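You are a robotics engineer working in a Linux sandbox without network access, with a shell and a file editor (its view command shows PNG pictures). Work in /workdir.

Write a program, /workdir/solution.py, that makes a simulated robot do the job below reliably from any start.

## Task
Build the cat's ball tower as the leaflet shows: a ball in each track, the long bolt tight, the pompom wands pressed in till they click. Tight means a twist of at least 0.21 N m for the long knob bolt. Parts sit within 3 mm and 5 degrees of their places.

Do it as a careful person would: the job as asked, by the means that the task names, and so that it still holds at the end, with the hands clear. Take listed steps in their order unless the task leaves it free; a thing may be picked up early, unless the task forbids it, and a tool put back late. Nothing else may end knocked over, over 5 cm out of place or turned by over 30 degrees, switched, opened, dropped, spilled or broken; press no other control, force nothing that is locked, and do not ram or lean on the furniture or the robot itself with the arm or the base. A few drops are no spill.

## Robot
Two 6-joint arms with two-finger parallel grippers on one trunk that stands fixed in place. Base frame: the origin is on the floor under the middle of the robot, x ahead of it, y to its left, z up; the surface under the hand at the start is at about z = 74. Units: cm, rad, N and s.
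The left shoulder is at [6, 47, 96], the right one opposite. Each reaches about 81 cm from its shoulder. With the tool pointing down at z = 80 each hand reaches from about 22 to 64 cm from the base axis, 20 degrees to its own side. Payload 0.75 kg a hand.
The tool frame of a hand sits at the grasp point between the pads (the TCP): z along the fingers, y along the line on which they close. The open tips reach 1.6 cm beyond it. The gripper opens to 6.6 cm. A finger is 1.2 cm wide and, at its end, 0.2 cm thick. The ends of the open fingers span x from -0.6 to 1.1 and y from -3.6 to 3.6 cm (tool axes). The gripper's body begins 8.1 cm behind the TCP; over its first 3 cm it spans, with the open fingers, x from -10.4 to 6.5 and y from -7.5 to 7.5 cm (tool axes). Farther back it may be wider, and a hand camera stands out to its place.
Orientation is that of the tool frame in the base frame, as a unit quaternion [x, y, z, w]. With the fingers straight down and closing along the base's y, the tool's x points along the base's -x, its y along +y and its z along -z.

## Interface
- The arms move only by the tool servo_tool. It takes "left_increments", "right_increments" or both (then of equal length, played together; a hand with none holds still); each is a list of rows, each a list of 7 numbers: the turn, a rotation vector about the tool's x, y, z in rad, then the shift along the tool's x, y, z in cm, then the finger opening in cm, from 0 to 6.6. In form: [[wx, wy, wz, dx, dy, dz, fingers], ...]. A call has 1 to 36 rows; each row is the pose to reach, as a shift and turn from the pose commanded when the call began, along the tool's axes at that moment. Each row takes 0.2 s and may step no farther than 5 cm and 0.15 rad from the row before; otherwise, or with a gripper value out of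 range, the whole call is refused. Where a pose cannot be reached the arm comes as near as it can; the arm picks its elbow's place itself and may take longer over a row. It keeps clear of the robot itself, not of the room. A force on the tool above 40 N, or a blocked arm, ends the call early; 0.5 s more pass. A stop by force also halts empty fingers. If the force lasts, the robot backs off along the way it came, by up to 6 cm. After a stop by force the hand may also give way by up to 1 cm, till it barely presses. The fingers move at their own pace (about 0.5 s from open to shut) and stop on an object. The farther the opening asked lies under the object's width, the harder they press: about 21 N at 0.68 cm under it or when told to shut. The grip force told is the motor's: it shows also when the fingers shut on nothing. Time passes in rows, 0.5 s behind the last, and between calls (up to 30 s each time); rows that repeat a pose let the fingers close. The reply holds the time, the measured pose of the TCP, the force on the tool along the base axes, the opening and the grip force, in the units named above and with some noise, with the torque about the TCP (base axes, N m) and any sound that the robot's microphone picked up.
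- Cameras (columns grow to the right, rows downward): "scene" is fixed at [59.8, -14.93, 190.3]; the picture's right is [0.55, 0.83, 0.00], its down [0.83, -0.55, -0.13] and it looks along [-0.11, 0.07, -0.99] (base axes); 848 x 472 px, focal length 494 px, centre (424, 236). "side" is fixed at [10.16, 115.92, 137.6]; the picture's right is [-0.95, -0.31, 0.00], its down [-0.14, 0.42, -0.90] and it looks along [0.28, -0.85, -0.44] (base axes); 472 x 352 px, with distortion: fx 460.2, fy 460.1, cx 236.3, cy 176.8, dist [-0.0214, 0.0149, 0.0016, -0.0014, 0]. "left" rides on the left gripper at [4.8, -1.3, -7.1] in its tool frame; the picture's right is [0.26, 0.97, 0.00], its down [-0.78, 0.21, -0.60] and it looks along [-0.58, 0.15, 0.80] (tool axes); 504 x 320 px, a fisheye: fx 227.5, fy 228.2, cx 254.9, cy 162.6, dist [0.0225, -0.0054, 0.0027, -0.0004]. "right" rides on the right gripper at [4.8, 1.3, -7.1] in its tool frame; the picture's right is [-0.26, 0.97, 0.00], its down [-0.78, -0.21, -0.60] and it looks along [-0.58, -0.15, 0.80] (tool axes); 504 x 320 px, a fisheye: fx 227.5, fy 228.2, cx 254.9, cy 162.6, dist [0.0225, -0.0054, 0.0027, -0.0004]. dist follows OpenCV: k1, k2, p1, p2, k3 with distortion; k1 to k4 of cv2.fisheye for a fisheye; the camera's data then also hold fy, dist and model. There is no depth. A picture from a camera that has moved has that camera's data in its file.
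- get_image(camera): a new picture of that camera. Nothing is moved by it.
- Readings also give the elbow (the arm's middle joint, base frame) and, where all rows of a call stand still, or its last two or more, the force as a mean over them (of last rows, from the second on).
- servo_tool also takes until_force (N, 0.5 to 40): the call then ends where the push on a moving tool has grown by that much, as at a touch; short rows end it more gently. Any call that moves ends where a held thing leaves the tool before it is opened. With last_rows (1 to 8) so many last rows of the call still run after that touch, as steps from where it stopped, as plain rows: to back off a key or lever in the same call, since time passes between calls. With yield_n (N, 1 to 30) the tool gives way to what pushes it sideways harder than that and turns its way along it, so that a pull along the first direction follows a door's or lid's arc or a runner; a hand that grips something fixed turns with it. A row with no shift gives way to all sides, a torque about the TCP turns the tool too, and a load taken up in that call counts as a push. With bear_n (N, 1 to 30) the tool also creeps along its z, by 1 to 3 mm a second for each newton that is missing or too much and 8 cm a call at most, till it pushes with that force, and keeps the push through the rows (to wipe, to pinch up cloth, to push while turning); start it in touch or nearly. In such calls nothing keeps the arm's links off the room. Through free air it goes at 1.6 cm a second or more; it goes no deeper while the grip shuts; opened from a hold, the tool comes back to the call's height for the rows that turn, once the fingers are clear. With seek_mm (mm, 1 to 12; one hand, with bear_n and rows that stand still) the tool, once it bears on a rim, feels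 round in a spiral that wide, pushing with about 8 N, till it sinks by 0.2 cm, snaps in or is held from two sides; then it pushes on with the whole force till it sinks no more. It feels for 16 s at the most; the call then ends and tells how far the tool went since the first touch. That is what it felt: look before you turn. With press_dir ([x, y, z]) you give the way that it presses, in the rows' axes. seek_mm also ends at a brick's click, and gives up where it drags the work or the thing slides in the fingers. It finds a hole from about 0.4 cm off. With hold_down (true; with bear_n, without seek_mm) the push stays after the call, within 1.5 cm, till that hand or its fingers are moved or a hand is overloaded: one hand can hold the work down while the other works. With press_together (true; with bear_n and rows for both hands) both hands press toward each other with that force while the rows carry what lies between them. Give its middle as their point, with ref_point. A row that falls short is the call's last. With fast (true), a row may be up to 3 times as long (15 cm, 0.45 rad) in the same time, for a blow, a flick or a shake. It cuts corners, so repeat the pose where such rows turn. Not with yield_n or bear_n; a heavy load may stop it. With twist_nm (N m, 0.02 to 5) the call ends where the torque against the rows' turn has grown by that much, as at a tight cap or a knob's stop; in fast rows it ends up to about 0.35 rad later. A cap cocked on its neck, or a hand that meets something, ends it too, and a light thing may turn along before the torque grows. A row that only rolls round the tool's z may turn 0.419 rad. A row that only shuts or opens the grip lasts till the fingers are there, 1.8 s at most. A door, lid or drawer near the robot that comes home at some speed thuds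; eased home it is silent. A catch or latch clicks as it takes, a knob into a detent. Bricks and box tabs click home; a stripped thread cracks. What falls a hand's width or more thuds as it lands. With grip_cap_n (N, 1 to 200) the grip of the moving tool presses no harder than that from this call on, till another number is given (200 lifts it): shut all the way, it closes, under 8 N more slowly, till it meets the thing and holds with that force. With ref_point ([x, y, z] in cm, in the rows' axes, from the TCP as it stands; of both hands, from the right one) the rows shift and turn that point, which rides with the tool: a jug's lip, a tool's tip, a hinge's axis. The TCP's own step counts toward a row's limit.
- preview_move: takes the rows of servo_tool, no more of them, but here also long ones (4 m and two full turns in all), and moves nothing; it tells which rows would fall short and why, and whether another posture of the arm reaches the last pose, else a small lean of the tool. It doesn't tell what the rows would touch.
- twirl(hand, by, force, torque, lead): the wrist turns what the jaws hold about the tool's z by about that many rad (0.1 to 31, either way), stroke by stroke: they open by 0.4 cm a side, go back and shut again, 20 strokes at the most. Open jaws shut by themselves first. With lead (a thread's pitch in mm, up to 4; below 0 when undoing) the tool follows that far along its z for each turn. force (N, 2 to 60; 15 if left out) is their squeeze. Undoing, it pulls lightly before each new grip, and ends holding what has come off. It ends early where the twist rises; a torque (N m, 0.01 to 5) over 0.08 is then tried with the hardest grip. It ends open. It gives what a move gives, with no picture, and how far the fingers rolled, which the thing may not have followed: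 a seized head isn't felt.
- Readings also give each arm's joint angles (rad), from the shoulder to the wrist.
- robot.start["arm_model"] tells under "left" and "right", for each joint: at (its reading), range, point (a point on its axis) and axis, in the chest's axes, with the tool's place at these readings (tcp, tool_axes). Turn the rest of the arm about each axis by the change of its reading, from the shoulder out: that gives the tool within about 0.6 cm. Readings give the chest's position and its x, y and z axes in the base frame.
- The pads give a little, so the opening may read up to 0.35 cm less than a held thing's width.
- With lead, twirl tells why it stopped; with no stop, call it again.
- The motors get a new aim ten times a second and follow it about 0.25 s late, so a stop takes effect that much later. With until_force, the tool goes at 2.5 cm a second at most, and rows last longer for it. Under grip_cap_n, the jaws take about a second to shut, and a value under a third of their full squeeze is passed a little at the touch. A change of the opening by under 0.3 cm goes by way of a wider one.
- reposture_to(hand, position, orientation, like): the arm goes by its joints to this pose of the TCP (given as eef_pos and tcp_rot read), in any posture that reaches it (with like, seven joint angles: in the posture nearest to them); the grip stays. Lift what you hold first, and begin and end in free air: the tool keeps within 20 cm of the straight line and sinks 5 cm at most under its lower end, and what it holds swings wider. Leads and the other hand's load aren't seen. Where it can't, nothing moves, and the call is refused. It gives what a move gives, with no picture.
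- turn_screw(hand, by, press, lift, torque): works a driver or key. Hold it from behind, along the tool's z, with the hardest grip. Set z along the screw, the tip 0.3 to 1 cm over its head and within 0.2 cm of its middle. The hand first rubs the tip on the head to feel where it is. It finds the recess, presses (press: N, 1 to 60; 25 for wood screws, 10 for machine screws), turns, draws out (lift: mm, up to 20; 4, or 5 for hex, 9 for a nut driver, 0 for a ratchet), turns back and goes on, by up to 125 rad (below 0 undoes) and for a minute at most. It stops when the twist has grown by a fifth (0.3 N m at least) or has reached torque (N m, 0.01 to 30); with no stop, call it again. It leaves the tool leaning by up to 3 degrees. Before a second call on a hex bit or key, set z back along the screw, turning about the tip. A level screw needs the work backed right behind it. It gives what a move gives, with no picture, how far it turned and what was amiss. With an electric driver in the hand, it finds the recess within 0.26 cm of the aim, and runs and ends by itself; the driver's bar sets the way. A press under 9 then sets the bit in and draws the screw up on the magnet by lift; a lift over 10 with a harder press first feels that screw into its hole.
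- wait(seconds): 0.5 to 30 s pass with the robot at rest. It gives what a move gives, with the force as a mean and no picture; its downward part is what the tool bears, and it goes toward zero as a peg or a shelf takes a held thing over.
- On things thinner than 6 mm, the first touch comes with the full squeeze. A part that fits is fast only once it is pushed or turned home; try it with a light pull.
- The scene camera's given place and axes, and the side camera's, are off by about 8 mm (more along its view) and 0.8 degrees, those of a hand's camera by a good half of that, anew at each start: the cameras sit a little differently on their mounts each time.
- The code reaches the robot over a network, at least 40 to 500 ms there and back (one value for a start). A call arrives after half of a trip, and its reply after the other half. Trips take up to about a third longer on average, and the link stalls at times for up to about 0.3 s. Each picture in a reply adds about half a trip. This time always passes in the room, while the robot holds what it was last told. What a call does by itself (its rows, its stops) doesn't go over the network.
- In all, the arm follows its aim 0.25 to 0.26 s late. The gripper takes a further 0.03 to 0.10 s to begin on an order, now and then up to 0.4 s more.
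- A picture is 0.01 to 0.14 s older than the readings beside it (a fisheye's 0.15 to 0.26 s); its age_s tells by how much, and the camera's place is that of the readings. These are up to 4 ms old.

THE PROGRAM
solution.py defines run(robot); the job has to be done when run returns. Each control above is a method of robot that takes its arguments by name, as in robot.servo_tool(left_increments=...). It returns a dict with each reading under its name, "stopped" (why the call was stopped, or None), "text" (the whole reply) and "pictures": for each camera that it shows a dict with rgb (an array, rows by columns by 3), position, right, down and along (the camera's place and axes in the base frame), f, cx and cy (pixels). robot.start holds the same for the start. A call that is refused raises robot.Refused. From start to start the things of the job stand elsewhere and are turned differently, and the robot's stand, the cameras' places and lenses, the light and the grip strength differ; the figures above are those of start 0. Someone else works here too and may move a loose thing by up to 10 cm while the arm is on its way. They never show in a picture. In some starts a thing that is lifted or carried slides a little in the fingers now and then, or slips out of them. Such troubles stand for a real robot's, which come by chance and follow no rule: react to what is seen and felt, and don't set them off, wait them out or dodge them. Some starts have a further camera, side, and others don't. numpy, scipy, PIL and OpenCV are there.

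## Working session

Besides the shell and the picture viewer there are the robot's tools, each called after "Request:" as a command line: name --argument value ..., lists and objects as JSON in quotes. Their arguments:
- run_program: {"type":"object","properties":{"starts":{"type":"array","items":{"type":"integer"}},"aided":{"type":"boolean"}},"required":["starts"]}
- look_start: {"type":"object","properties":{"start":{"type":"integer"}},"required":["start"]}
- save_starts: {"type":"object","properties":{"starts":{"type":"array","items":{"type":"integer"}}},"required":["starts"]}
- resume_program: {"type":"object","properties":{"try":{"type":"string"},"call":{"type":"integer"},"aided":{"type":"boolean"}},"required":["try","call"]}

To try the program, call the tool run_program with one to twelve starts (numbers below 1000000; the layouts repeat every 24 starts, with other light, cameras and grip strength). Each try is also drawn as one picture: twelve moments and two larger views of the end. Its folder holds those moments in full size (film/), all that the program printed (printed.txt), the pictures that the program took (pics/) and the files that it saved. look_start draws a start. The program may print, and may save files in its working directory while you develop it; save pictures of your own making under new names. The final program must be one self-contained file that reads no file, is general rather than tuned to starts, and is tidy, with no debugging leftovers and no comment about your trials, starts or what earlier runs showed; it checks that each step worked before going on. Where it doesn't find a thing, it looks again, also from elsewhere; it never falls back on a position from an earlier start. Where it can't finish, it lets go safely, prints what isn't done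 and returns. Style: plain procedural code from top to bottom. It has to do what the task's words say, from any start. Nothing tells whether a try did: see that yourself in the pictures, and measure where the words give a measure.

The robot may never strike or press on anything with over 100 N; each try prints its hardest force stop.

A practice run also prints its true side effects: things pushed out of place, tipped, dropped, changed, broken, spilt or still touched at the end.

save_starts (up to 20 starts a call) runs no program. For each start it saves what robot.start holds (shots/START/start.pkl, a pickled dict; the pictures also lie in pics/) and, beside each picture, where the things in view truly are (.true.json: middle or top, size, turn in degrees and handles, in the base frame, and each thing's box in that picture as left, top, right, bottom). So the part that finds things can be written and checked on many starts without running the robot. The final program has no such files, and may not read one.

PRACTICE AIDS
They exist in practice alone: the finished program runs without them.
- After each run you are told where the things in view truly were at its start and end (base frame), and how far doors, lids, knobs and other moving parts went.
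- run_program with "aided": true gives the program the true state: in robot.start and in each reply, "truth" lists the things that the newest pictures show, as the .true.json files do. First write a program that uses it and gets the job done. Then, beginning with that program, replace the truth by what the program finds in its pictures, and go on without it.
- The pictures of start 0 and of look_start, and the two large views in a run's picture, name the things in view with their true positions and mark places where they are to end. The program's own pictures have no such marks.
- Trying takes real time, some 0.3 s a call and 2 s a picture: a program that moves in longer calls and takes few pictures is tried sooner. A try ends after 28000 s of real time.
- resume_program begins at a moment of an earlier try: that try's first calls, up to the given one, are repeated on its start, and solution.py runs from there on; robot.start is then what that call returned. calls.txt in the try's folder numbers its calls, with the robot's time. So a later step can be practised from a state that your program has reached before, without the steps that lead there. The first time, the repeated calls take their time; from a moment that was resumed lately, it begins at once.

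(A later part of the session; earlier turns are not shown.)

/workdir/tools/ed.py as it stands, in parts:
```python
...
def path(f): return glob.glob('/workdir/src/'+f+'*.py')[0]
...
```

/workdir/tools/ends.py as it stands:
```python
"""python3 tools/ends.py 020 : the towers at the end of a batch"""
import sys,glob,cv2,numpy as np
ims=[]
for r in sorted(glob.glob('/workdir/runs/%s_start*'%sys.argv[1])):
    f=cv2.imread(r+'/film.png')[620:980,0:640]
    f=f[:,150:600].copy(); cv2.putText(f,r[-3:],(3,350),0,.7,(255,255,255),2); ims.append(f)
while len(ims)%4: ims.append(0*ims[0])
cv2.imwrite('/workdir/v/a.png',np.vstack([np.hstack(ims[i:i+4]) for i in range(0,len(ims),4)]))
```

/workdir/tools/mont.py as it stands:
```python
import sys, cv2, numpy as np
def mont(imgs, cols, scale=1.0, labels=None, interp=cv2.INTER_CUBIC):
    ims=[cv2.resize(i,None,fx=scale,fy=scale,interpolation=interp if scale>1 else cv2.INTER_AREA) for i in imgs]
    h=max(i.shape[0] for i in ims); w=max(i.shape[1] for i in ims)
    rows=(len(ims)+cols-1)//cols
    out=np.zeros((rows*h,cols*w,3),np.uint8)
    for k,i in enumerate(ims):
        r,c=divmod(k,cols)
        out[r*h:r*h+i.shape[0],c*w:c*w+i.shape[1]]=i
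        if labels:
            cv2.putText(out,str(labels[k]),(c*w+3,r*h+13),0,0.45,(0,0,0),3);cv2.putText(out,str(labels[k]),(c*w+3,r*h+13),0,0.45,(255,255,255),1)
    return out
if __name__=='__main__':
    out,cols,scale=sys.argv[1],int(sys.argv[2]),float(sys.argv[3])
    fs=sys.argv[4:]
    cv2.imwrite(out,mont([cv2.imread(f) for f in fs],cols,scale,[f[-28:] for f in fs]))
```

Request:
run_program --starts '[208,170,171,173,174,176,178,179,180,186,187,190]' --aided false

```text
start 208: the program ran to its end; ended at 1613 s after 1007 calls; force stops 2, the hardest at 40 N; side effects: none; picture: runs/022_start208/film.png
truly, at the start (base frame, cm): ball tower base middle [57.5, -16.0, 75.4], turned -90.0 degrees; wide ball track middle [61.5, 17.8, 75.9], turned -90.0 degrees; narrow ball track middle [63.0, -51.3, 75.9], turned -90.0 degrees; tower roof middle [46.5, -38.8, 76.7], turned -90.0 degrees; tower post middle [35.7, 18.3, 76.4], turned 146.0 degrees; tower post middle [37.4, 9.2, 76.4], turned 6.0 degrees; tower post middle [40.4, 1.6, 77.3], turned -71.0 degrees; tower post middle [38.6, -22.3, 76.4], turned 44.0 degrees; tower post middle [46.2, 32.8, 76.4], turned -109.0 degrees; tower post middle [40.2, -3.4, 76.4], turned 118.0 degrees; tower post middle [40.0, -9.8, 76.4], turned -50.0 degrees; tower post middle [42.9, -22.6, 76.4], turned 65.0 degrees; tower post middle [42.4, 32.1, 76.4], turned -62.0 degrees; cat ball middle [57.6, 2.2, 76.7], turned 4.0 degrees; cat ball middle [54.0, 26.9, 76.7], turned 82.0 degrees; cat ball middle [46.6, 2.6, 76.7], turned 176.0 degrees
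truly, at the end (base frame, cm): ball tower base middle [57.3, -16.1, 75.4], turned -90.0 degrees; wide ball track middle [57.4, -16.1, 80.8], turned 149.0 degrees; narrow ball track middle [57.4, -16.1, 85.8], turned -91.0 degrees; tower roof middle [57.4, -16.1, 91.6], turned -91.0 degrees; tower post middle [56.2, -14.0, 88.3], turned 48.0 degrees; tower post middle [56.2, -18.2, 88.3], turned 118.0 degrees; tower post middle [59.8, -16.2, 88.3], turned 167.0 degrees; cat ball middle [52.8, -24.1, 77.1], turned 15.0 degrees; cat ball middle [54.3, -9.2, 82.1], turned -38.0 degrees; cat ball middle [54.2, -21.3, 87.1], turned -67.0 degrees; long knob bolt middle [57.3, -16.1, 85.2], turned 106.0 degrees; pompom wand middle [60.0, -11.8, 95.9], turned -88.0 degrees; pompom wand middle [59.8, -20.5, 95.9], turned 67.0 degrees; pompom wand middle [52.4, -16.0, 95.9], turned -114.0 degrees
The tower is built.

start 170: the program ran to its end; ended at 1705 s after 906 calls; force stops 0; side effects: none; picture: runs/022_start170/film.png
truly, at the start (base frame, cm): ball tower base middle [48.3, -15.6, 75.4], turned -90.0 degrees; wide ball track middle [51.5, 17.8, 75.9], turned -90.0 degrees; narrow ball track middle [52.0, -50.6, 75.9], turned -93.0 degrees; tower roof middle [36.1, -37.4, 76.7], turned -93.0 degrees; tower post middle [33.2, 7.2, 77.3], turned -41.0 degrees; tower post middle [37.0, 22.7, 77.3], turned 19.0 degrees; tower post middle [32.9, 39.8, 76.4], turned -113.0 degrees; tower post middle [39.0, 2.4, 77.3], turned 159.0 degrees; tower post middle [35.6, 34.4, 76.4], turned -11.0 degrees; tower post middle [29.1, 33.8, 76.4], turned 116.0 degrees; tower post middle [27.7, -9.4, 76.4], turned 7.0 degrees; tower post middle [34.7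, -0.9, 77.3], turned -170.0 degrees; tower post middle [30.2, -5.4, 76.4], turned -91.0 degrees; cat ball middle [58.5, 2.3, 76.9], turned 90.0 degrees; cat ball middle [51.0, 2.3, 76.9], turned 90.0 degrees; cat ball middle [31.1, -15.3, 75.8], turned -17.0 degrees
truly, at the end (base frame, cm): ball tower base middle [48.1, -15.8, 75.4], turned -91.0 degrees; wide ball track middle [48.1, -15.8, 80.8], turned -90.0 degrees; narrow ball track middle [48.1, -15.9, 85.8], turned -90.0 degrees; tower roof middle [48.1, -15.8, 91.6], turned -89.0 degrees; tower post middle [46.9, -17.9, 78.3], turned -38.0 degrees; tower post middle [46.9, -17.9, 83.3], turned 28.0 degrees; tower post middle [46.9, -18.0, 88.3], turned 22.0 degrees; tower post middle [50.5, -15.8, 78.3], turned -178.0 degrees; tower post middle [50.5, -15.8, 88.3], turned -171.0 degrees; tower post middle [46.9, -13.8, 88.3], turned -170.0 degrees; tower post middle [46.9, -13.7, 78.3], turned 161.0 degrees; tower post middle [50.5, -15.8, 83.3], turned -137.0 degrees; cat ball middle [43.5, -7.8, 77.1], turned 54.0 degrees; cat ball middle [43.3, -10.6, 82.1], turned 164.0 degrees; cat ball middle [45.5, -21.7, 87.1], turned 67.0 degrees; long knob bolt middle [48.1, -15.8, 85.2], turned 25.0 degrees
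The tower is built.

start 171: the program ran to its end; ended at 1691 s after 964 calls; force stops 0; side effects: none; picture: runs/022_start171/film.png
truly, at the start (base frame, cm): ball tower base middle [52.5, -21.0, 75.4], turned -90.0 degrees; wide ball track middle [56.5, 12.8, 75.9], turned -90.0 degrees; narrow ball track middle [57.5, -61.5, 75.9], turned 91.0 degrees; tower roof middle [41.5, -43.8, 76.7], turned -90.0 degrees; tower post middle [40.6, 30.5, 76.4], turned -175.0 degrees; tower post middle [39.9, 14.8, 77.3], turned -17.0 degrees; tower post middle [30.8, 9.8, 76.4], turned -100.0 degrees; tower post middle [36.8, -11.3, 76.4], turned 134.0 degrees; tower post middle [33.8, 3.3, 75.7], turned -78.0 degrees; tower post middle [46.2, 25.6, 76.4], turned -73.0 degrees; tower post middle [35.8, 29.6, 76.4], turned 129.0 degrees; tower post middle [32.4, -7.4, 76.4], turned 61.0 degrees; tower post middle [37.0, -18.5, 76.4], turned 167.0 degrees; cat ball middle [66.9, -4.4, 76.7], turned 154.0 degrees; cat ball middle [50.3, -4.7, 76.7], turned 164.0 degrees; cat ball middle [38.0, -1.9, 76.7], turned -70.0 degrees
truly, at the end (base frame, cm): ball tower base middle [52.0, -21.0, 75.4], turned -88.0 degrees; wide ball track middle [52.0, -21.0, 80.8], turned -89.0 degrees; narrow ball track middle [52.1, -21.0, 85.8], turned 149.0 degrees; tower roof middle [52.1, -20.9, 91.6], turned -91.0 degrees; tower post middle [54.5, -21.0, 88.3], turned -19.0 degrees; tower post middle [50.9, -23.1, 83.3], turned 139.0 degrees; tower post middle [54.4, -20.9, 78.3], turned -138.0 degrees; tower post middle [50.9, -23.2, 78.3], turned 108.0 degrees; tower post middle [50.8, -19.0, 83.3], turned -100.0 degrees; tower post middle [50.8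, -23.0, 88.3], turned -135.0 degrees; tower post middle [50.9, -18.9, 88.3], turned -163.0 degrees; tower post middle [50.8, -19.0, 78.3], turned -45.0 degrees; tower post middle [54.4, -21.0, 83.3], turned -166.0 degrees; cat ball middle [47.7, -29.2, 77.1], turned -136.0 degrees; cat ball middle [55.3, -14.5, 82.1], turned -132.0 degrees; cat ball middle [49.4, -26.4, 87.1], turned -69.0 degrees
The tower is built.

start 173: the program ran to its end; ended at 1702 s after 920 calls; force stops 0; side effects: none; picture: runs/022_start173/film.png
truly, at the start (base frame, cm): ball tower base middle [50.0, -11.0, 75.4], turned 89.0 degrees; wide ball track middle [51.5, 22.8, 75.9], turned -90.0 degrees; narrow ball track middle [52.5, -54.1, 75.9], turned -102.0 degrees; tower roof middle [36.5, -33.8, 76.7], turned -90.0 degrees; tower post middle [48.8, 7.3, 77.3], turned 123.0 degrees; tower post middle [35.8, 32.3, 77.3], turned -101.0 degrees; tower post middle [32.5, 44.5, 76.4], turned 125.0 degrees; tower post middle [27.3, 38.5, 76.4], turned 163.0 degrees; tower post middle [35.9, 18.6, 77.3], turned 176.0 degrees; tower post middle [29.8, -2.3, 76.4], turned 81.0 degrees; tower post middle [38.1, 6.5, 77.3], turned 40.0 degrees; tower post middle [30.6, -10.6, 76.4], turned -177.0 degrees; tower post middle [27.8, 14.3, 76.4], turned 93.0 degrees; cat ball middle [61.1, 6.6, 76.7], turned 13.0 degrees; cat ball middle [27.1, -17.6, 75.8], turned -93.0 degrees; cat ball middle [33.9, -20.5, 75.8], turned 125.0 degrees
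truly, at the end (base frame, cm): ball tower base middle [50.0, -11.0, 75.4], turned 88.0 degrees; wide ball track middle [50.0, -11.0, 80.8], turned -154.0 degrees; narrow ball track middle [50.0, -11.0, 85.8], turned -155.0 degrees; tower roof middle [49.9, -10.9, 91.6], turned -36.0 degrees; tower post middle [51.0, -13.2, 83.3], turned -44.0 degrees; tower post middle [51.4, -9.0, 88.3], turned 155.0 degrees; tower post middle [51.0, -13.2, 88.3], turned -43.0 degrees; tower post middle [47.6, -10.7, 88.3], turned 155.0 degrees; tower post middle [47.6, -10.8, 83.3], turned -93.0 degrees; tower post middle [51.3, -9.0, 78.3], turned 19.0 degrees; tower post middle [51.4, -9.0, 83.3], turned 18.0 degrees; cat ball middle [45.6, -2.7, 77.1], turned -2.0 degrees; cat ball middle [45.2, -17.0, 82.1], turned -177.0 degrees; cat ball middle [46.1, -15.2, 87.1], turned -174.0 degrees; long knob bolt middle [50.0, -11.0, 85.2], turned -24.0 degrees; pompom wand middle [47.0, -15.0, 95.9], turned 169.0 degrees
The tower is built.

start 174: the program ran to its end; ended at 1454 s after 941 calls; force stops 0; side effects: none; picture: runs/022_start174/film.png
truly, at the start (base frame, cm): ball tower base middle [52.1, -20.5, 75.4], turned -94.0 degrees; wide ball track middle [56.5, 12.8, 75.9], turned -90.0 degrees; narrow ball track middle [58.0, -56.3, 75.9], turned -90.0 degrees; tower roof middle [41.5, -43.8, 76.7], turned -90.0 degrees; tower post middle [41.7, 27.1, 74.8], turned 173.0 degrees; tower post middle [36.6, -4.1, 77.3], turned 132.0 degrees; tower post middle [30.7, 8.6, 74.8], turned 102.0 degrees; tower post middle [33.0, -18.4, 76.4], turned 79.0 degrees; tower post middle [40.6, 30.3, 76.4], turned -154.0 degrees; tower post middle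 [38.9, 9.4, 77.3], turned 59.0 degrees; tower post middle [33.3, 31.4, 76.4], turned 74.0 degrees; tower post middle [30.5, 23.2, 76.4], turned 133.0 degrees; tower post middle [53.6, -3.6, 77.3], turned -2.0 degrees; cat ball middle [61.1, -2.3, 76.7], turned 127.0 degrees; cat ball middle [35.7, -12.0, 75.8], turned -4.0 degrees; cat ball middle [43.5, -2.3, 76.7], turned -45.0 degrees
truly, at the end (base frame, cm): ball tower base middle [51.7, -20.5, 75.4], turned -92.0 degrees; wide ball track middle [51.8, -20.5, 80.8], turned -92.0 degrees; narrow ball track middle [51.8, -20.5, 85.8], turned -90.0 degrees; tower roof middle [51.8, -20.5, 91.6], turned -90.0 degrees; tower post middle [54.2, -20.5, 88.3], turned 11.0 degrees; tower post middle [50.6, -18.4, 78.3], turned 127.0 degrees; tower post middle [50.6, -18.5, 83.3], turned 163.0 degrees; tower post middle [50.5, -22.6, 78.3], turned 31.0 degrees; tower post middle [50.6, -18.4, 88.3], turned -77.0 degrees; tower post middle [54.2, -20.6, 83.3], turned 3.0 degrees; tower post middle [50.6, -22.6, 88.3], turned 129.0 degrees; tower post middle [50.6, -22.6, 83.3], turned -91.0 degrees; tower post middle [54.2, -20.6, 78.3], turned 2.0 degrees; cat ball middle [46.8, -28.4, 77.1], turned 144.0 degrees; cat ball middle [49.2, -26.4, 87.1], turned -10.0 degrees; cat ball middle [48.5, -27.7, 82.1], turned -25.0 degrees
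The tower is built.

start 176: the program ran to its end; ended at 1753 s after 969 calls; force stops 0; side effects: none; picture: runs/022_start176/film.png
truly, at the start (base frame, cm): ball tower base middle [52.5, -11.0, 75.4], turned -90.0 degrees; wide ball track middle [57.4, 22.2, 75.9], turned -91.0 degrees; narrow ball track middle [58.9, -53.2, 75.9], turned 6.0 degrees; tower roof middle [41.5, -33.8, 76.7], turned -90.0 degrees; tower post middle [34.7, 41.6, 76.4], turned -104.0 degrees; tower post middle [43.8, 37.3, 74.8], turned -11.0 degrees; tower post middle [34.5, -8.9, 76.4], turned 14.0 degrees; tower post middle [39.3, 5.5, 77.3], turned 55.0 degrees; tower post middle [32.6, 37.4, 76.4], turned -1.0 degrees; tower post middle [30.8, 19.6, 76.4], turned 39.0 degrees; tower post middle [34.3, 0.0, 74.8], turned -169.0 degrees; tower post middle [39.9, 19.1, 77.3], turned -148.0 degrees; tower post middle [37.8, -2.4, 76.4], turned 100.0 degrees; cat ball middle [64.3, 6.6, 76.9], turned 89.0 degrees; cat ball middle [37.2, -14.8, 75.8], turned -85.0 degrees; cat ball middle [42.5, 12.5, 76.7], turned -151.0 degrees
truly, at the end (base frame, cm): ball tower base middle [52.4, -11.0, 75.4], turned -90.0 degrees; wide ball track middle [52.4, -11.0, 80.8], turned 149.0 degrees; narrow ball track middle [52.4, -11.0, 85.8], turned 29.0 degrees; tower roof middle [52.5, -11.0, 91.5], turned 28.0 degrees; tower post middle [51.2, -13.0, 88.3], turned -85.0 degrees; tower post middle [51.2, -13.0, 83.3], turned 4.0 degrees; tower post middle [51.2, -8.9, 78.3], turned -62.0 degrees; tower post middle [54.8, -11.1, 78.3], turned 46.0 degrees; tower post middle [51.4, -8.8, 88.3], turned -98.0 degrees; tower post middle [54.9, -11.0, 88.2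], turned -133.0 degrees; tower post middle [54.9, -11.0, 83.3], turned -115.0 degrees; tower post middle [51.3, -8.9, 83.3], turned -61.0 degrees; tower post middle [51.2, -13.1, 78.3], turned 129.0 degrees; cat ball middle [47.9, -2.9, 77.1], turned 66.0 degrees; cat ball middle [49.5, -15.8, 87.1], turned -16.0 degrees; cat ball middle [49.5, -3.6, 82.0], turned -154.0 degrees
The tower is built.

start 178: the program ran to its end; ended at 1443 s after 936 calls; force stops 0; side effects: none; picture: runs/022_start178/film.png
truly, at the start (base frame, cm): ball tower base middle [47.5, -26.0, 75.4], turned -90.0 degrees; wide ball track middle [51.5, 7.8, 75.9], turned -90.0 degrees; narrow ball track middle [51.9, -61.5, 75.9], turned -90.0 degrees; tower roof middle [35.5, -48.9, 76.7], turned -90.0 degrees; tower post middle [27.6, 11.8, 76.4], turned 80.0 degrees; tower post middle [32.3, 22.8, 76.4], turned -96.0 degrees; tower post middle [32.5, -21.9, 76.4], turned 162.0 degrees; tower post middle [33.9, 5.1, 77.3], turned 120.0 degrees; tower post middle [29.2, -14.9, 76.4], turned 138.0 degrees; tower post middle [28.3, 25.7, 76.4], turned -109.0 degrees; tower post middle [36.1, 22.9, 76.4], turned 40.0 degrees; tower post middle [36.1, -6.1, 77.3], turned -48.0 degrees; tower post middle [26.5, 3.9, 76.4], turned -153.0 degrees; cat ball middle [56.6, -6.0, 76.7], turned -134.0 degrees; cat ball middle [51.0, -7.7, 76.9], turned 90.0 degrees; cat ball middle [43.5, -7.7, 76.9], turned 90.0 degrees
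truly, at the end (base frame, cm): ball tower base middle [47.4, -26.1, 75.4], turned -90.0 degrees; wide ball track middle [47.4, -26.1, 80.8], turned -90.0 degrees; narrow ball track middle [47.4, -26.2, 85.8], turned 30.0 degrees; tower roof middle [47.4, -26.2, 91.5], turned -90.0 degrees; tower post middle [46.2, -28.2, 83.3], turned 38.0 degrees; tower post middle [46.2, -24.1, 88.3], turned 158.0 degrees; tower post middle [46.2, -24.1, 83.3], turned -158.0 degrees; tower post middle [49.8, -26.1, 78.3], turned 51.0 degrees; tower post middle [46.2, -24.0, 78.3], turned 7.0 degrees; tower post middle [46.2, -28.3, 88.3], turned 135.0 degrees; tower post middle [49.8, -26.2, 88.3], turned 85.0 degrees; tower post middle [46.2, -28.2, 78.3], turned -55.0 degrees; tower post middle [49.8, -26.1, 83.3], turned 77.0 degrees; cat ball middle [56.7, -25.8, 77.1], turned -174.0 degrees; cat ball middle [39.5, -26.2, 82.1], turned 60.0 degrees; cat ball middle [41.7, -26.8, 87.1], turned 25.0 degrees
The tower is built.

start 179: the program ran to its end; ended at 1533 s after 990 calls; force stops 0; side effects: none; picture: runs/022_start179/film.png
truly, at the start (base frame, cm): ball tower base middle [52.5, -26.0, 75.4], turned -90.0 degrees; wide ball track middle [56.5, 7.8, 75.9], turned -90.0 degrees; narrow ball track middle [58.0, -61.3, 75.9], turned -90.0 degrees; tower roof middle [41.5, -48.8, 76.7], turned -90.0 degrees; tower post middle [33.6, 21.3, 76.4], turned -2.0 degrees; tower post middle [43.5, -3.4, 77.3], turned -37.0 degrees; tower post middle [30.8, 6.4, 76.4], turned 65.0 degrees; tower post middle [34.2, -19.4, 76.4], turned 40.0 degrees; tower post middle [42.5, -8.4, 77.3], turned 43.0 degrees; tower post middle [38.1, -0.3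, 75.7], turned -25.0 degrees; tower post middle [34.5, -8.9, 77.3], turned 54.0 degrees; tower post middle [37.4, 27.7, 76.4], turned 77.0 degrees; tower post middle [39.1, 15.4, 77.3], turned 9.0 degrees; cat ball middle [63.5, -7.7, 76.9], turned 90.0 degrees; cat ball middle [56.0, -7.7, 76.9], turned 90.0 degrees; cat ball middle [48.5, -7.7, 76.9], turned 90.0 degrees
truly, at the end (base frame, cm): ball tower base middle [52.5, -26.0, 75.4], turned -90.0 degrees; wide ball track middle [52.4, -26.0, 80.8], turned -91.0 degrees; narrow ball track middle [52.4, -26.0, 85.8], turned -91.0 degrees; tower roof middle [52.5, -26.1, 91.6], turned -91.0 degrees; tower post middle [54.9, -26.1, 88.3], turned 49.0 degrees; tower post middle [51.3, -23.9, 78.3], turned -122.0 degrees; tower post middle [54.9, -26.0, 78.3], turned -63.0 degrees; tower post middle [51.2, -23.9, 83.3], turned 59.0 degrees; tower post middle [51.2, -28.1, 78.3], turned 85.0 degrees; tower post middle [51.2, -28.1, 88.3], turned 152.0 degrees; tower post middle [54.8, -26.1, 83.3], turned 34.0 degrees; tower post middle [51.3, -24.0, 88.3], turned 25.0 degrees; tower post middle [51.2, -28.1, 83.3], turned 4.0 degrees; cat ball middle [56.3, -17.7, 77.1], turned 113.0 degrees; cat ball middle [59.8, -26.0, 82.1], turned 63.0 degrees; cat ball middle [57.8, -23.8, 87.1], turned 109.0 degrees
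The tower is built.

start 180: the program ran to its end; ended at 1474 s after 944 calls; force stops 0; side effects: none; picture: runs/022_start180/film.png
truly, at the start (base frame, cm): ball tower base middle [52.5, -11.0, 75.4], turned -90.0 degrees; wide ball track middle [56.5, 22.8, 75.9], turned -90.0 degrees; narrow ball track middle [58.0, -46.3, 75.9], turned -90.0 degrees; tower roof middle [41.5, -33.8, 76.7], turned -90.0 degrees; tower post middle [30.5, 19.1, 76.4], turned 89.0 degrees; tower post middle [32.8, 6.4, 76.4], turned -167.0 degrees; tower post middle [42.5, 38.9, 76.4], turned -21.0 degrees; tower post middle [32.5, 24.0, 76.4], turned -92.0 degrees; tower post middle [36.3, -8.5, 76.4], turned -36.0 degrees; tower post middle [32.2, 10.3, 76.4], turned 44.0 degrees; tower post middle [38.0, -2.3, 76.4], turned 4.0 degrees; tower post middle [33.6, 37.3, 76.4], turned 68.0 degrees; tower post middle [38.4, 22.7, 77.3], turned -4.0 degrees; cat ball middle [66.1, 6.6, 76.7], turned 43.0 degrees; cat ball middle [47.0, 4.7, 76.7], turned -50.0 degrees; cat ball middle [42.1, 11.3, 76.7], turned 58.0 degrees
truly, at the end (base frame, cm): ball tower base middle [52.5, -11.0, 75.4], turned -90.0 degrees; wide ball track middle [52.5, -11.0, 80.8], turned -92.0 degrees; narrow ball track middle [52.4, -11.0, 85.8], turned -92.0 degrees; tower roof middle [52.5, -11.0, 91.6], turned 27.0 degrees; tower post middle [51.2, -13.1, 83.3], turned -95.0 degrees; tower post middle [51.3, -8.9, 78.3], turned 114.0 degrees; tower post middle [51.4, -8.9, 88.3], turned 177.0 degrees; tower post middle [54.8, -11.1, 88.3], turned 82.0 degrees; tower post middle [54.8, -11.1, 83.3], turned 25.0 degrees; tower post middle [51.2, -13.1, 78.3],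 turned 22.0 degrees; tower post middle [54.9, -11.1, 78.3], turned -7.0 degrees; tower post middle [51.2, -13.0, 88.3], turned -20.0 degrees; tower post middle [51.3, -8.9, 83.3], turned 95.0 degrees; cat ball middle [47.9, -3.0, 77.1], turned 3.0 degrees; cat ball middle [45.8, -7.0, 82.1], turned 146.0 degrees; cat ball middle [49.5, -5.3, 87.0], turned 28.0 degrees
The tower is built.

start 186: the program ran to its end; ended at 1412 s after 833 calls; force stops 0; side effects: none; picture: runs/022_start186/film.png
truly, at the start (base frame, cm): ball tower base middle [52.5, -26.0, 75.4], turned -90.0 degrees; wide ball track middle [56.5, 7.8, 75.9], turned -90.0 degrees; narrow ball track middle [58.0, -61.3, 75.9], turned -90.0 degrees; tower roof middle [36.6, -49.8, 76.7], turned 83.0 degrees; tower post middle [37.3, 2.4, 77.3], turned -76.0 degrees; tower post middle [30.9, -10.9, 76.4], turned 131.0 degrees; tower post middle [30.9, -2.3, 76.4], turned -16.0 degrees; tower post middle [34.3, 24.0, 76.4], turned -26.0 degrees; tower post middle [41.8, 13.7, 77.3], turned 135.0 degrees; tower post middle [42.9, 27.4, 76.4], turned -152.0 degrees; tower post middle [33.8, -18.3, 76.4], turned 163.0 degrees; tower post middle [30.8, 9.2, 76.4], turned 134.0 degrees; tower post middle [34.7, -14.3, 76.4], turned 31.0 degrees; cat ball middle [67.1, -8.2, 76.7], turned -83.0 degrees; cat ball middle [56.0, -7.7, 76.9], turned 90.0 degrees; cat ball middle [33.6, -23.9, 75.8], turned -81.0 degrees
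truly, at the end (base frame, cm): ball tower base middle [52.4, -26.1, 75.4], turned -90.0 degrees; wide ball track middle [52.4, -26.1, 80.8], turned -91.0 degrees; narrow ball track middle [52.4, -26.1, 85.8], turned -91.0 degrees; tower roof middle [52.4, -26.1, 91.6], turned 147.0 degrees; tower post middle [54.8, -26.1, 78.3], turned -156.0 degrees; tower post middle [51.2, -28.2, 83.3], turned 68.0 degrees; tower post middle [51.2, -28.2, 78.3], turned -48.0 degrees; tower post middle [51.1, -28.1, 88.3], turned -46.0 degrees; tower post middle [54.8, -26.2, 83.3], turned 90.0 degrees; tower post middle [51.2, -24.0, 78.3], turned 33.0 degrees; tower post middle [51.3, -24.0, 83.3], turned -51.0 degrees; cat ball middle [43.2, -25.9, 77.1], turned -111.0 degrees; cat ball middle [44.7, -26.2, 82.1], turned 87.0 degrees; cat ball middle [58.2, -26.1, 87.1], turned -129.0 degrees; long knob bolt middle [52.4, -26.1, 85.2], turned 154.0 degrees; pompom wand middle [47.4, -25.8, 95.9], turned 97.0 degrees
The tower is built.

start 187: the program ran to its end; ended at 1308 s after 832 calls; force stops 0; side effects: none; picture: runs/022_start187/film.png
truly, at the start (base frame, cm): ball tower base middle [47.5, -6.0, 75.4], turned -90.0 degrees; wide ball track middle [51.5, 27.8, 75.9], turned -90.0 degrees; narrow ball track middle [53.0, -41.3, 75.9], turned -90.0 degrees; tower roof middle [36.5, -28.8, 76.7], turned -90.0 degrees; tower post middle [34.8, 31.0, 77.3], turned -36.0 degrees; tower post middle [28.9, 42.8, 76.4], turned 93.0 degrees; tower post middle [28.1, 3.6, 76.4], turned -60.0 degrees; tower post middle [28.1, -3.9, 76.4], turned 14.0 degrees; tower post middle [31.4, -10.3, 76.4], turned 16.0 degrees; tower post middle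 [29.0, 12.5, 77.3], turned 94.0 degrees; tower post middle [27.7, 18.2, 76.4], turned -65.0 degrees; tower post middle [32.8, 3.2, 76.4], turned 63.0 degrees; tower post middle [31.8, -5.8, 76.4], turned 2.0 degrees; cat ball middle [64.1, 12.5, 75.8], turned -66.0 degrees; cat ball middle [46.8, 13.0, 76.7], turned -137.0 degrees; cat ball middle [36.6, 9.7, 76.7], turned 7.0 degrees
truly, at the end (base frame, cm): ball tower base middle [47.5, -6.0, 75.4], turned -90.0 degrees; wide ball track middle [47.5, -6.0, 80.8], turned -90.0 degrees; narrow ball track middle [47.4, -5.9, 85.8], turned -90.0 degrees; tower roof middle [47.4, -5.9, 91.6], turned 29.0 degrees; tower post middle [46.2, -3.9, 83.3], turned 15.0 degrees; tower post middle [46.2, -8.0, 88.3], turned -171.0 degrees; tower post middle [46.2, -8.0, 83.3], turned -129.0 degrees; tower post middle [46.3, -8.1, 78.3], turned -85.0 degrees; tower post middle [49.9, -6.0, 78.3], turned -42.0 degrees; tower post middle [49.8, -6.0, 83.3], turned 3.0 degrees; tower post middle [46.2, -3.8, 88.3], turned 35.0 degrees; tower post middle [46.3, -3.9, 78.3], turned 23.0 degrees; tower post middle [49.8, -5.9, 88.3], turned 82.0 degrees; cat ball middle [43.0, 2.1, 77.1], turned -126.0 degrees; cat ball middle [45.4, 0.3, 87.0], turned -114.0 degrees; cat ball middle [43.5, 0.8, 82.1], turned 0.0 degrees
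The tower is built.

start 190: the program ran to its end; ended at 1487 s after 833 calls; force stops 0; side effects: tower bolt is still touched; picture: runs/022_start190/film.png
truly, at the start (base frame, cm): ball tower base middle [52.5, -21.0, 75.4], turned -90.0 degrees; wide ball track middle [56.5, 12.8, 75.9], turned -90.0 degrees; narrow ball track middle [56.9, -56.1, 75.9], turned -92.0 degrees; tower roof middle [40.7, -42.9, 76.7], turned -92.0 degrees; tower post middle [35.4, -4.4, 77.3], turned 87.0 degrees; tower post middle [30.6, 0.4, 76.4], turned 150.0 degrees; tower post middle [38.0, -9.6, 76.4], turned -143.0 degrees; tower post middle [32.3, 6.9, 76.4], turned -126.0 degrees; tower post middle [34.4, -13.6, 76.4], turned 54.0 degrees; tower post middle [42.0, 0.5, 77.3], turned 2.0 degrees; tower post middle [30.4, 19.1, 76.4], turned 169.0 degrees; tower post middle [44.3, 18.3, 75.7], turned 148.0 degrees; tower post middle [46.1, 26.5, 74.8], turned -132.0 degrees; cat ball middle [66.2, -5.0, 76.7], turned 17.0 degrees; cat ball middle [36.6, -25.2, 75.8], turned -164.0 degrees; cat ball middle [39.6, -3.8, 76.7], turned -84.0 degrees
truly, at the end (base frame, cm): ball tower base middle [52.5, -21.0, 75.4], turned -90.0 degrees; wide ball track middle [52.4, -20.9, 80.8], turned 150.0 degrees; narrow ball track middle [52.5, -20.9, 85.8], turned -91.0 degrees; tower roof middle [52.9, -21.4, 91.9], turned -103.0 degrees; tower post middle [51.3, -18.8, 88.3], turned 145.0 degrees; cat ball middle [48.1, -29.0, 77.1], turned 36.0 degrees; cat ball middle [56.1, -14.5, 82.1], turned -19.0 degrees; cat ball middle [55.7, -15.9, 87.1], turned -72.0 degrees; long knob bolt middle [62.3, -47.0, 103.8], turned 69.0 degrees; pompom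 wand middle [34.2, -71.9, 78.8], turned -13.0 degrees; pompom wand middle [33.8, -30.9, 78.8], turned 109.0 degrees; pompom wand middle [59.4, -44.0, 79.7], turned -13.0 degrees; tower roof board middle [49.4, -50.3, 77.9], turned -92.0 degrees; serviette middle [76.3, -53.9, 76.0], its own corners [[69.2, -57.5, 75.1], [71.9, -46.9, 75.8], [72.1, -48.6, 75.7], [83.7, -63.5, 74.1]], 25% lying open; ball tower leaflet middle [80.3, -21.5, 87.3], turned -88.0 degrees
Not done, as the arm was stopped on its way. Still to be fitted: 3 x wand, 1 x bolt.
Clearing the hands: the arm was stopped on its way
Clearing the hands: the arm was stopped on its way
Clearing the hands: the arm was stopped on its way
Clearing the hands: the arm was stopped on its way
```

View /workdir/runs/022_start190/film.png

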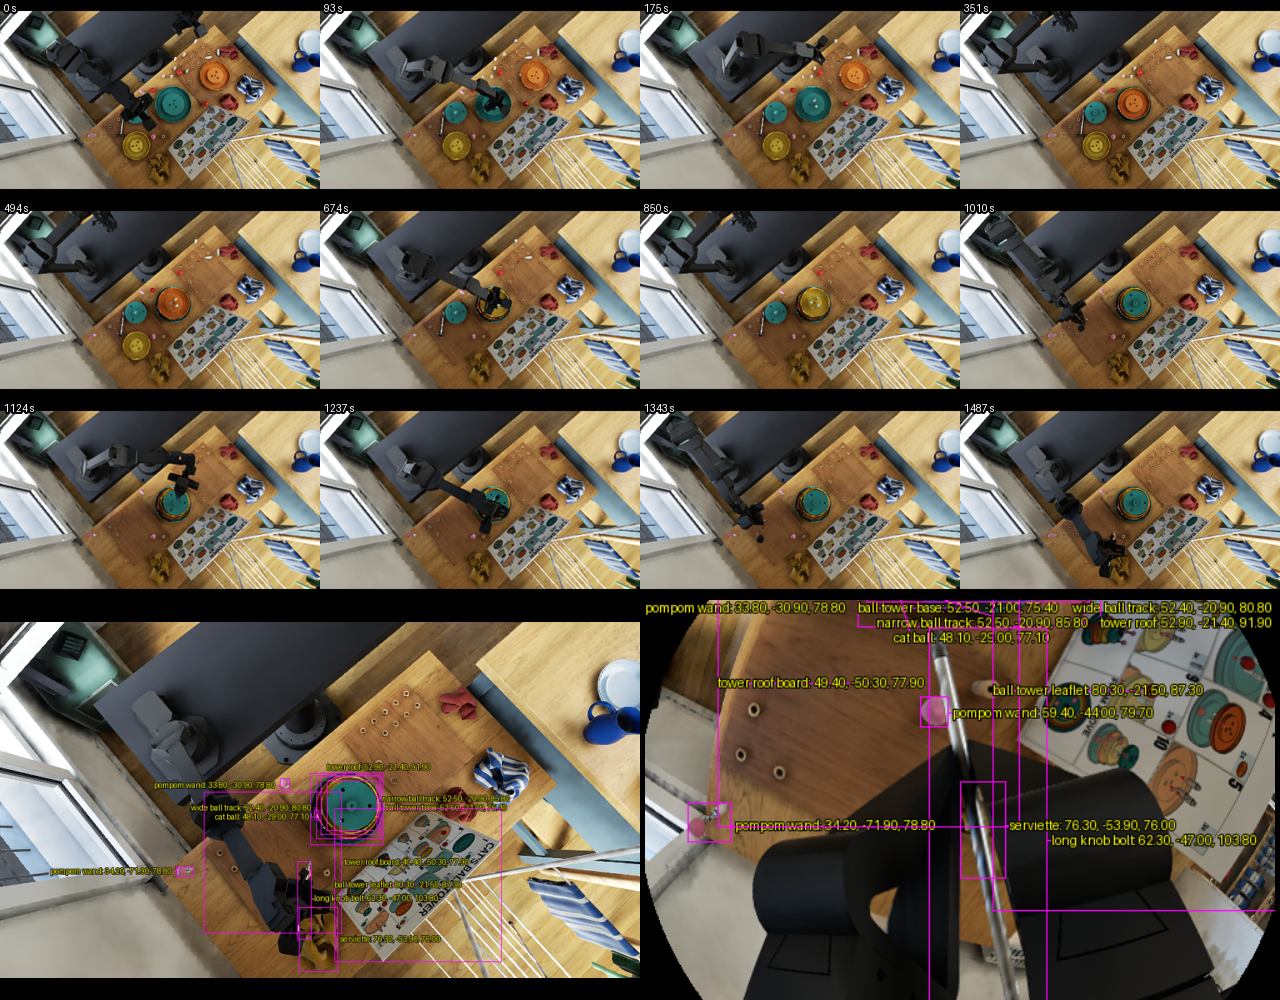

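```bash
cd /workdir; python3 tools/ends.py 022; ls runs/022_start190 runs/022_start190/pics | tail -40; wc -l runs/022_start190/calls.txt; tail -150 runs/022_start190/calls.txt | cut -c1-170
```

```text
803_right.json
803_right.png
809_left.json
809_left.png
810_right.json
810_right.png
811_left.json
811_left.png
813_left.json
813_left.png
817_left.json
817_left.png
822_scene.json
822_scene.png
829_scene.json
829_scene.png
831_right.json
831_right.png
833_right.json
833_right.png
835_right.json
835_right.png
837_right.json
837_right.png
850_right.json
850_right.png
852_right.json
852_right.png
859_left.json
859_left.png
863_scene.json
863_scene.png
865_right.json
865_right.png
872_left.json
872_left.png
873_right.json
873_right.png
874_left.json
874_left.png
833 runs/022_start190/calls.txt
684 1166.0 s servo_tool
685 1172.6 s servo_tool
686 1172.7 s get_image
687 1177.9 s servo_tool
688 1178.1 s get_image
689 1183.6 s servo_tool
690 1183.8 s get_image
691 1186.0 s servo_tool
692 1186.2 s get_image
693 1188.1 s servo_tool
694 1188.3 s get_image
695 1189.4 s servo_tool
696 1190.3 s servo_tool
697 1191.1 s servo_tool
698 1192.2 s servo_tool
699 1193.3 s servo_tool
700 1194.4 s servo_tool
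701 1195.5 s servo_tool
702 1196.6 s servo_tool
703 1197.7 s servo_tool
704 1198.7 s servo_tool
705 1200.2 s servo_tool
706 1201.5 s servo_tool
707 1202.7 s servo_tool
708 1204.8 s servo_tool
709 1205.0 s get_image
710 1213.2 s servo_tool
711 1214.1 s servo_tool
712 1214.3 s get_image
713 1217.0 s servo_tool
714 1221.0 s servo_tool
715 1221.2 s get_image
716 1221.8 s get_image
717 1222.4 s get_image
718 1230.5 s servo_tool
719 1230.6 s get_image
720 1231.1 s get_image
721 1233.7 s servo_tool
722 1237.4 s servo_tool
723 1242.3 s servo_tool
724 1242.5 s get_image
725 1256.3 s servo_tool
726 1258.4 s servo_tool
727 1259.6 s servo_tool
728 1261.8 s servo_tool
729 1263.2 s servo_tool
730 1266.1 s servo_tool
731 1272.6 s servo_tool
732 1272.7 s get_image
733 1277.9 s servo_tool
734 1278.1 s get_image
735 1283.6 s servo_tool
736 1283.8 s get_image
737 1286.0 s servo_tool
738 1286.2 s get_image
739 1288.2 s servo_tool
740 1288.4 s get_image
741 1289.5 s servo_tool
742 1290.6 s servo_tool
743 1291.7 s servo_tool
744 1292.7 s servo_tool
745 1293.8 s servo_tool
746 1294.9 s servo_tool
747 1296.3 s servo_tool
748 1297.6 s servo_tool
749 1298.9 s servo_tool
750 1301.0 s servo_tool
751 1301.2 s get_image
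752 1308.7 s servo_tool
753 1308.9 s get_image
754 1312.4 s servo_tool
755 1313.7 s servo_tool
756 1314.6 s servo_tool
757 1315.5 s servo_tool
758 1319.2 s servo_tool
759 1319.4 s get_image
760 1320.0 s get_image
761 1320.4 s get_image
762 1326.5 s servo_tool
763 1326.7 s get_image
764 1328.8 s servo_tool
765 1329.8 s servo_tool
766 1330.9 s servo_tool
767 1331.0 s get_image
768 1333.5 s servo_tool
769 1337.0 s servo_tool
770 1343.2 s servo_tool
771 1343.4 s get_image
772 1358.4 s servo_tool
773 1360.5 s servo_tool
774 1361.8 s servo_tool
775 1363.9 s servo_tool
776 1365.2 s servo_tool
777 1370.9 s servo_tool
778 1371.1 s get_image
779 1376.0 s servo_tool
780 1376.2 s get_image
781 1381.0 s servo_tool
782 1381.2 s get_image
783 1383.4 s servo_tool
784 1383.6 s get_image
785 1385.5 s servo_tool
786 1385.7 s get_image
787 1386.9 s servo_tool
788 1387.8 s servo_tool
789 1388.9 s servo_tool
790 1390.0 s servo_tool
791 1391.2 s servo_tool
792 1392.3 s servo_tool
793 1393.3 s servo_tool
794 1394.4 s servo_tool
795 1395.5 s servo_tool
796 1396.7 s servo_tool
797 1398.0 s servo_tool
798 1400.1 s servo_tool
799 1400.2 s get_image
800 1407.4 s servo_tool
801 1407.6 s get_image
802 1411.4 s servo_tool
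803 1412.6 s servo_tool
804 1413.5 s servo_tool
805 1414.4 s servo_tool
806 1422.8 s servo_tool
807 1424.9 s servo_tool
808 1425.1 s get_image
809 1433.5 s servo_tool
810 1435.9 s servo_tool
811 1441.6 s servo_tool
812 1441.8 s get_image
813 1448.4 s servo_tool
814 1448.6 s get_image
815 1452.2 s servo_tool
816 1453.5 s servo_tool
817 1454.4 s servo_tool
818 1455.3 s servo_tool
819 1456.1 s servo_tool
820 1460.0 s servo_tool
821 1460.1 s get_image
822 1460.6 s get_image
823 1461.1 s get_image
824 1464.9 s servo_tool
825 1468.4 s servo_tool
826 1474.4 s servo_tool
827 1475.5 s servo_tool
828 1476.6 s servo_tool
829 1477.7 s servo_tool
830 1480.1 s servo_tool
831 1482.6 s servo_tool
832 1485.0 s servo_tool
833 1487.3 s servo_tool
```

View /workdir/v/a.png

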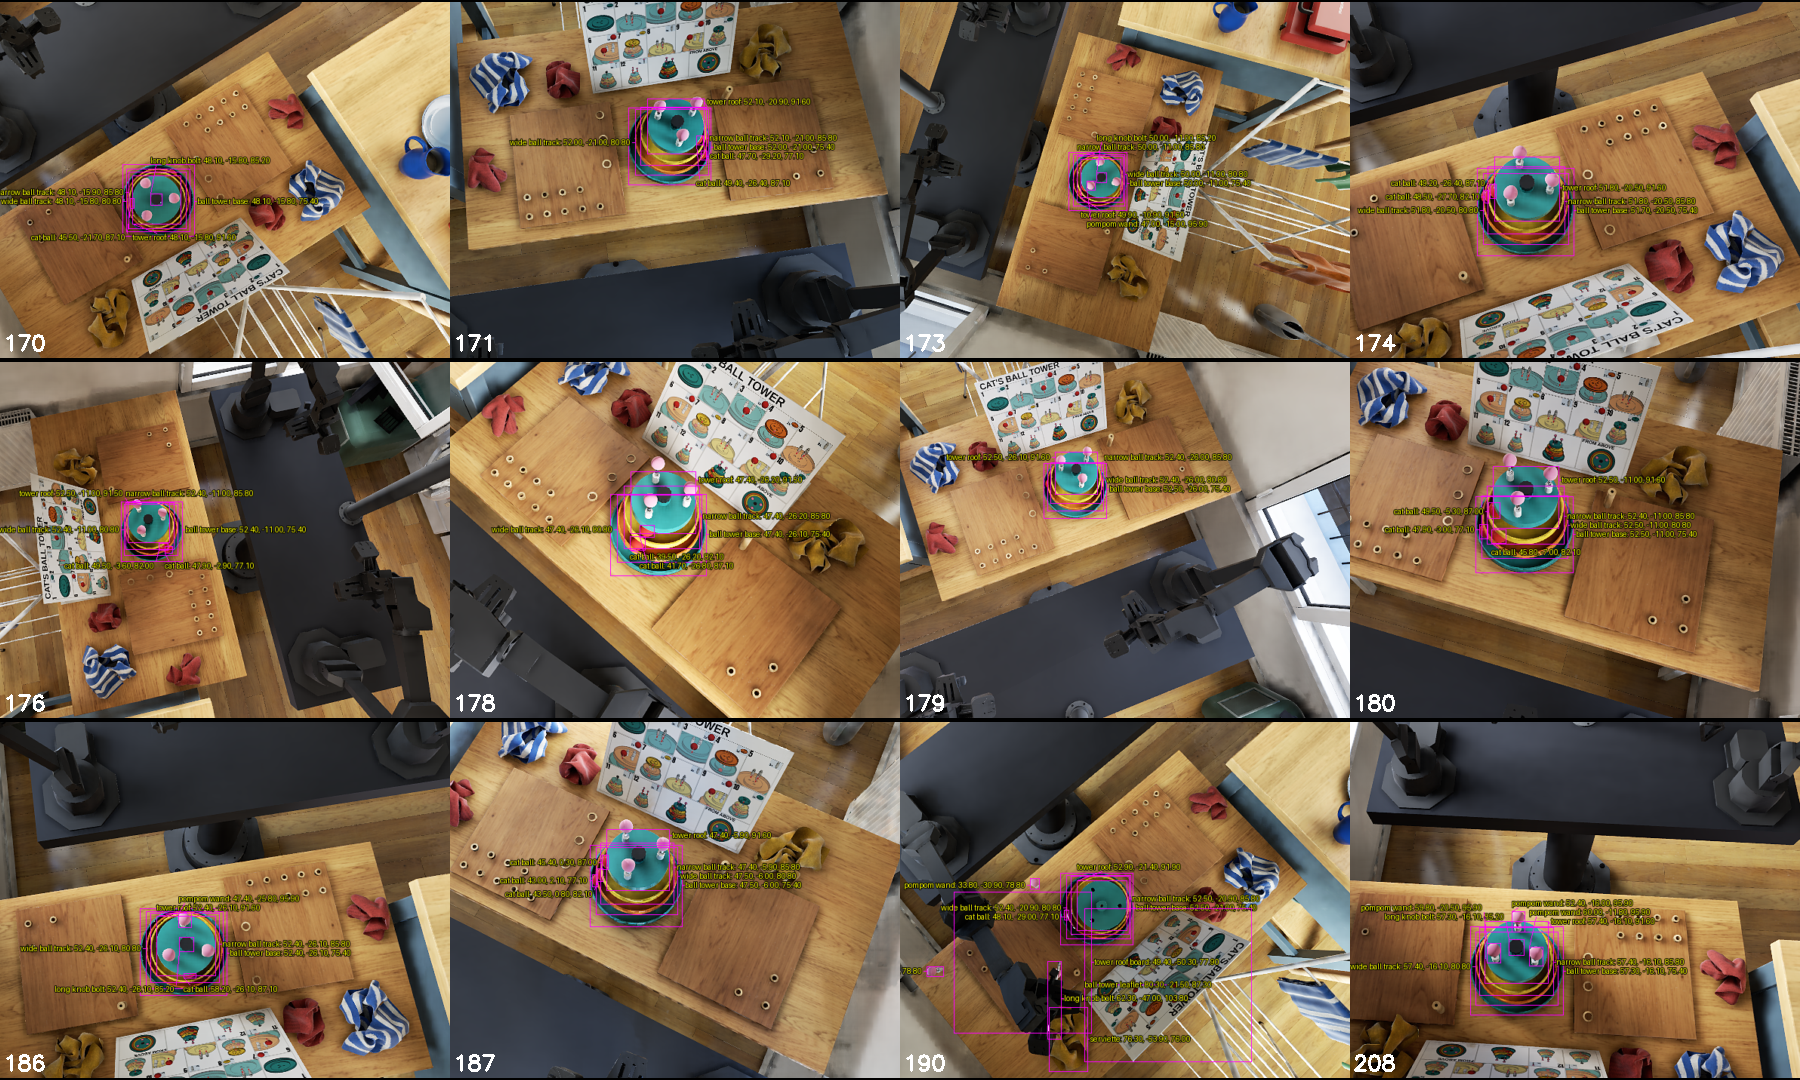

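```bash
cd /workdir && ls runs/022_start190/pics/*.png | sed 's/.*pics.//; s/.png//' | tail -95 | tr '\n' ' '; cat runs/022_start190/pics/874_left.json | head -c 600; echo; grep -n -B3 -A32 "stopped on its way" src/b_arm.py | head -120; sed -n '/^def see_bolt/,/^def tighten_bolt/p' src/h_fit.py | head -10; grep -n "^def " src/h_fit.py
```

```text
535_left 537_right 539_right 541_right 543_right 553_right 557_right 559_right 571_right 576_right 579_scene 581_right 583_right 589_right 591_right 593_right 600_scene 601_scene 603_right 605_right 607_right 612_right 615_left 617_left 620_left 623_left 626_left 639_left 645_left 648_scene 649_side 651_right 653_right 655_right 662_right 664_right 668_left 669_right 674_scene 676_right 679_left 680_right 681_left 685_scene 691_scene 693_right 695_right 697_right 699_right 713_right 715_right 718_left 719_right 723_scene 726_right 729_scene 735_scene 737_right 739_right 741_right 743_right 758_right 761_right 764_left 765_right 766_left 768_right 769_left 774_scene 782_scene 784_right 786_right 788_right 790_right 801_right 803_right 809_left 810_right 811_left 813_left 817_left 822_scene 829_scene 831_right 833_right 835_right 837_right 850_right 852_right 859_left 863_scene 865_right 872_left 873_right 874_left {"position": [25.44, -3.0, 109.73], "right": [0.5791, 0.8124, 0.0681], "down": [0.2647, -0.2663, 0.9269], "along": [0.7711, -0.5187, -0.3692], "f": 227.5, "cx": 254.9, "cy": 162.6, "fy": 228.2, "dist": [0.0225, -0.0054, 0.0027, -0.0004], "model": "fisheye", "age_s": 0.22}
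147-        arm["load"]["state"], arm["load"] = "loose", None
148-        raise Trouble("a part slipped out of the fingers")
149-    if short or reply["stopped"] and not options:
150:        raise Trouble("the arm was stopped on its way")
151-    return reply
152-
153-
154-def follow(robot, hand, path, push=None, rest=1, free=True, **options):
155-    """Takes the joints along a path, one entry a row, leading each by its friction and by a wanted push (N)."""
156-    arm = ARMS[hand]
157-    start = joints(hand, arm["tool"])
158-    middle, band = friction(hand, start)
159-    state = np.clip((joints(hand, arm["command"]) - start - arm["drift"] - middle) / band, -1, 1)
160-    path = np.array([start] + list(path))
161-    commands = []
162-    for k in range(1, len(path)):
163-        state = np.clip(state + (path[min(k + 1, len(path) - 1)] - path[k - 1]) / 0.001, -1, 1)
164-        middle, band = friction(hand, path[k])
165-        q = path[k] + middle + band * state + arm["drift"]
166-        if push is not None:
167-            q = q + SOFTNESS * (jacobian_at(hand, path[k])[:3].T @ push[k - 1]) / 100
168-        commands.append(tool_pose(hand, np.clip(q, LOWEST, HIGHEST)))
169-    arm["play"] = state
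170-    reply = send(robot, hand, commands + commands[-1:] * rest, **options)
171-    if free and not reply["stopped"] and not resting(hand):
172-        miss = np.clip(path[-1] - joints(hand, arm["tool"]), -0.04, 0.04)
173-        arm["drift"] = np.clip(arm["drift"] + (1 - arm["trust"]) * miss * (np.abs(state) > 0.9), -0.06, 0.06)
174-        arm["trust"] = 0.5
175-    return reply
176-
177-
178-def paced(hand, path, speed):
179-    """Picks rows from a finely divided joint path so that the tool starts and stops gently."""
180-    poses = [tool_pose(hand, q) for q in path]
181-    steps = np.array([step_to(a, b) for a, b in zip(poses, poses[1:])])
182-    cost = np.max([length(steps[:, :3]), length(steps[:, 3:]) * 32, np.abs(np.diff(path, axis=0)).max(1) * 26], 0)
5:def part_now(hand):
9:def tool_for(hand, X):
13:def sight(robot, hand):
26:def viewpoints(hand, marks, busy):
60:def watch(robot, hand, margin, viewpoint=None):
77:def watch_disc(robot, hand, span=0.5):
91:def watch_bolt(robot, hand, span=0.4):
114:def see_knob(hand, cam, place, highest):
133:def clicked():
139:def seated(hand, cam, kind, goal, still=False):
154:def ball_in_track(robot, place):
164:def in_place(robot, kind, place):
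179:def hover(robot, hand, goal, height):
184:def overlooking(hand, X, lean, back=0.0):
192:def height_over(hand, goal):
196:def foot_of(hand):
202:def steer(robot, hand, X, within):
206:def lower(robot, hand, X, stride=0.12):
222:def bear_down(robot, hand, way, force):
229:def thread_pins(robot, hand, goal, measure):
265:def fit_post(robot, kind, place):
276:def fit_wand(robot, kind, place):
293:def fit_ball(robot, kind, place):
304:def fit_disc_on_posts(robot, kind, place):
325:def fit_bolt(robot, kind, place):
357:def sink_bolt(robot, place):
383:def plan_strokes(hand, knob, skip):
397:def grip_knob(robot, hand, place, R):
415:def turn_about(robot, hand, centre, angle):
422:def read_twist(robot, hand):
437:def tighten_bolt(robot, place):
```

```bash
cd /workdir && python3 - <<'E'
import glob,cv2,sys
sys.path.insert(0,'tools')
from mont import mont
fs=[f for f in sorted(glob.glob('runs/022_start190/pics/*.png')) if 'scene' not in f][-70:]
ims=[]
for f in fs:
    im=cv2.resize(cv2.imread(f),(252,160),interpolation=cv2.INTER_AREA);cv2.putText(im,f.split('/')[-1][:-4],(3,154),0,.45,(0,255,255),1);ims.append(im)
cv2.imwrite('v/a.png',mont(ims,8))
E
```

```text
(no output)
```

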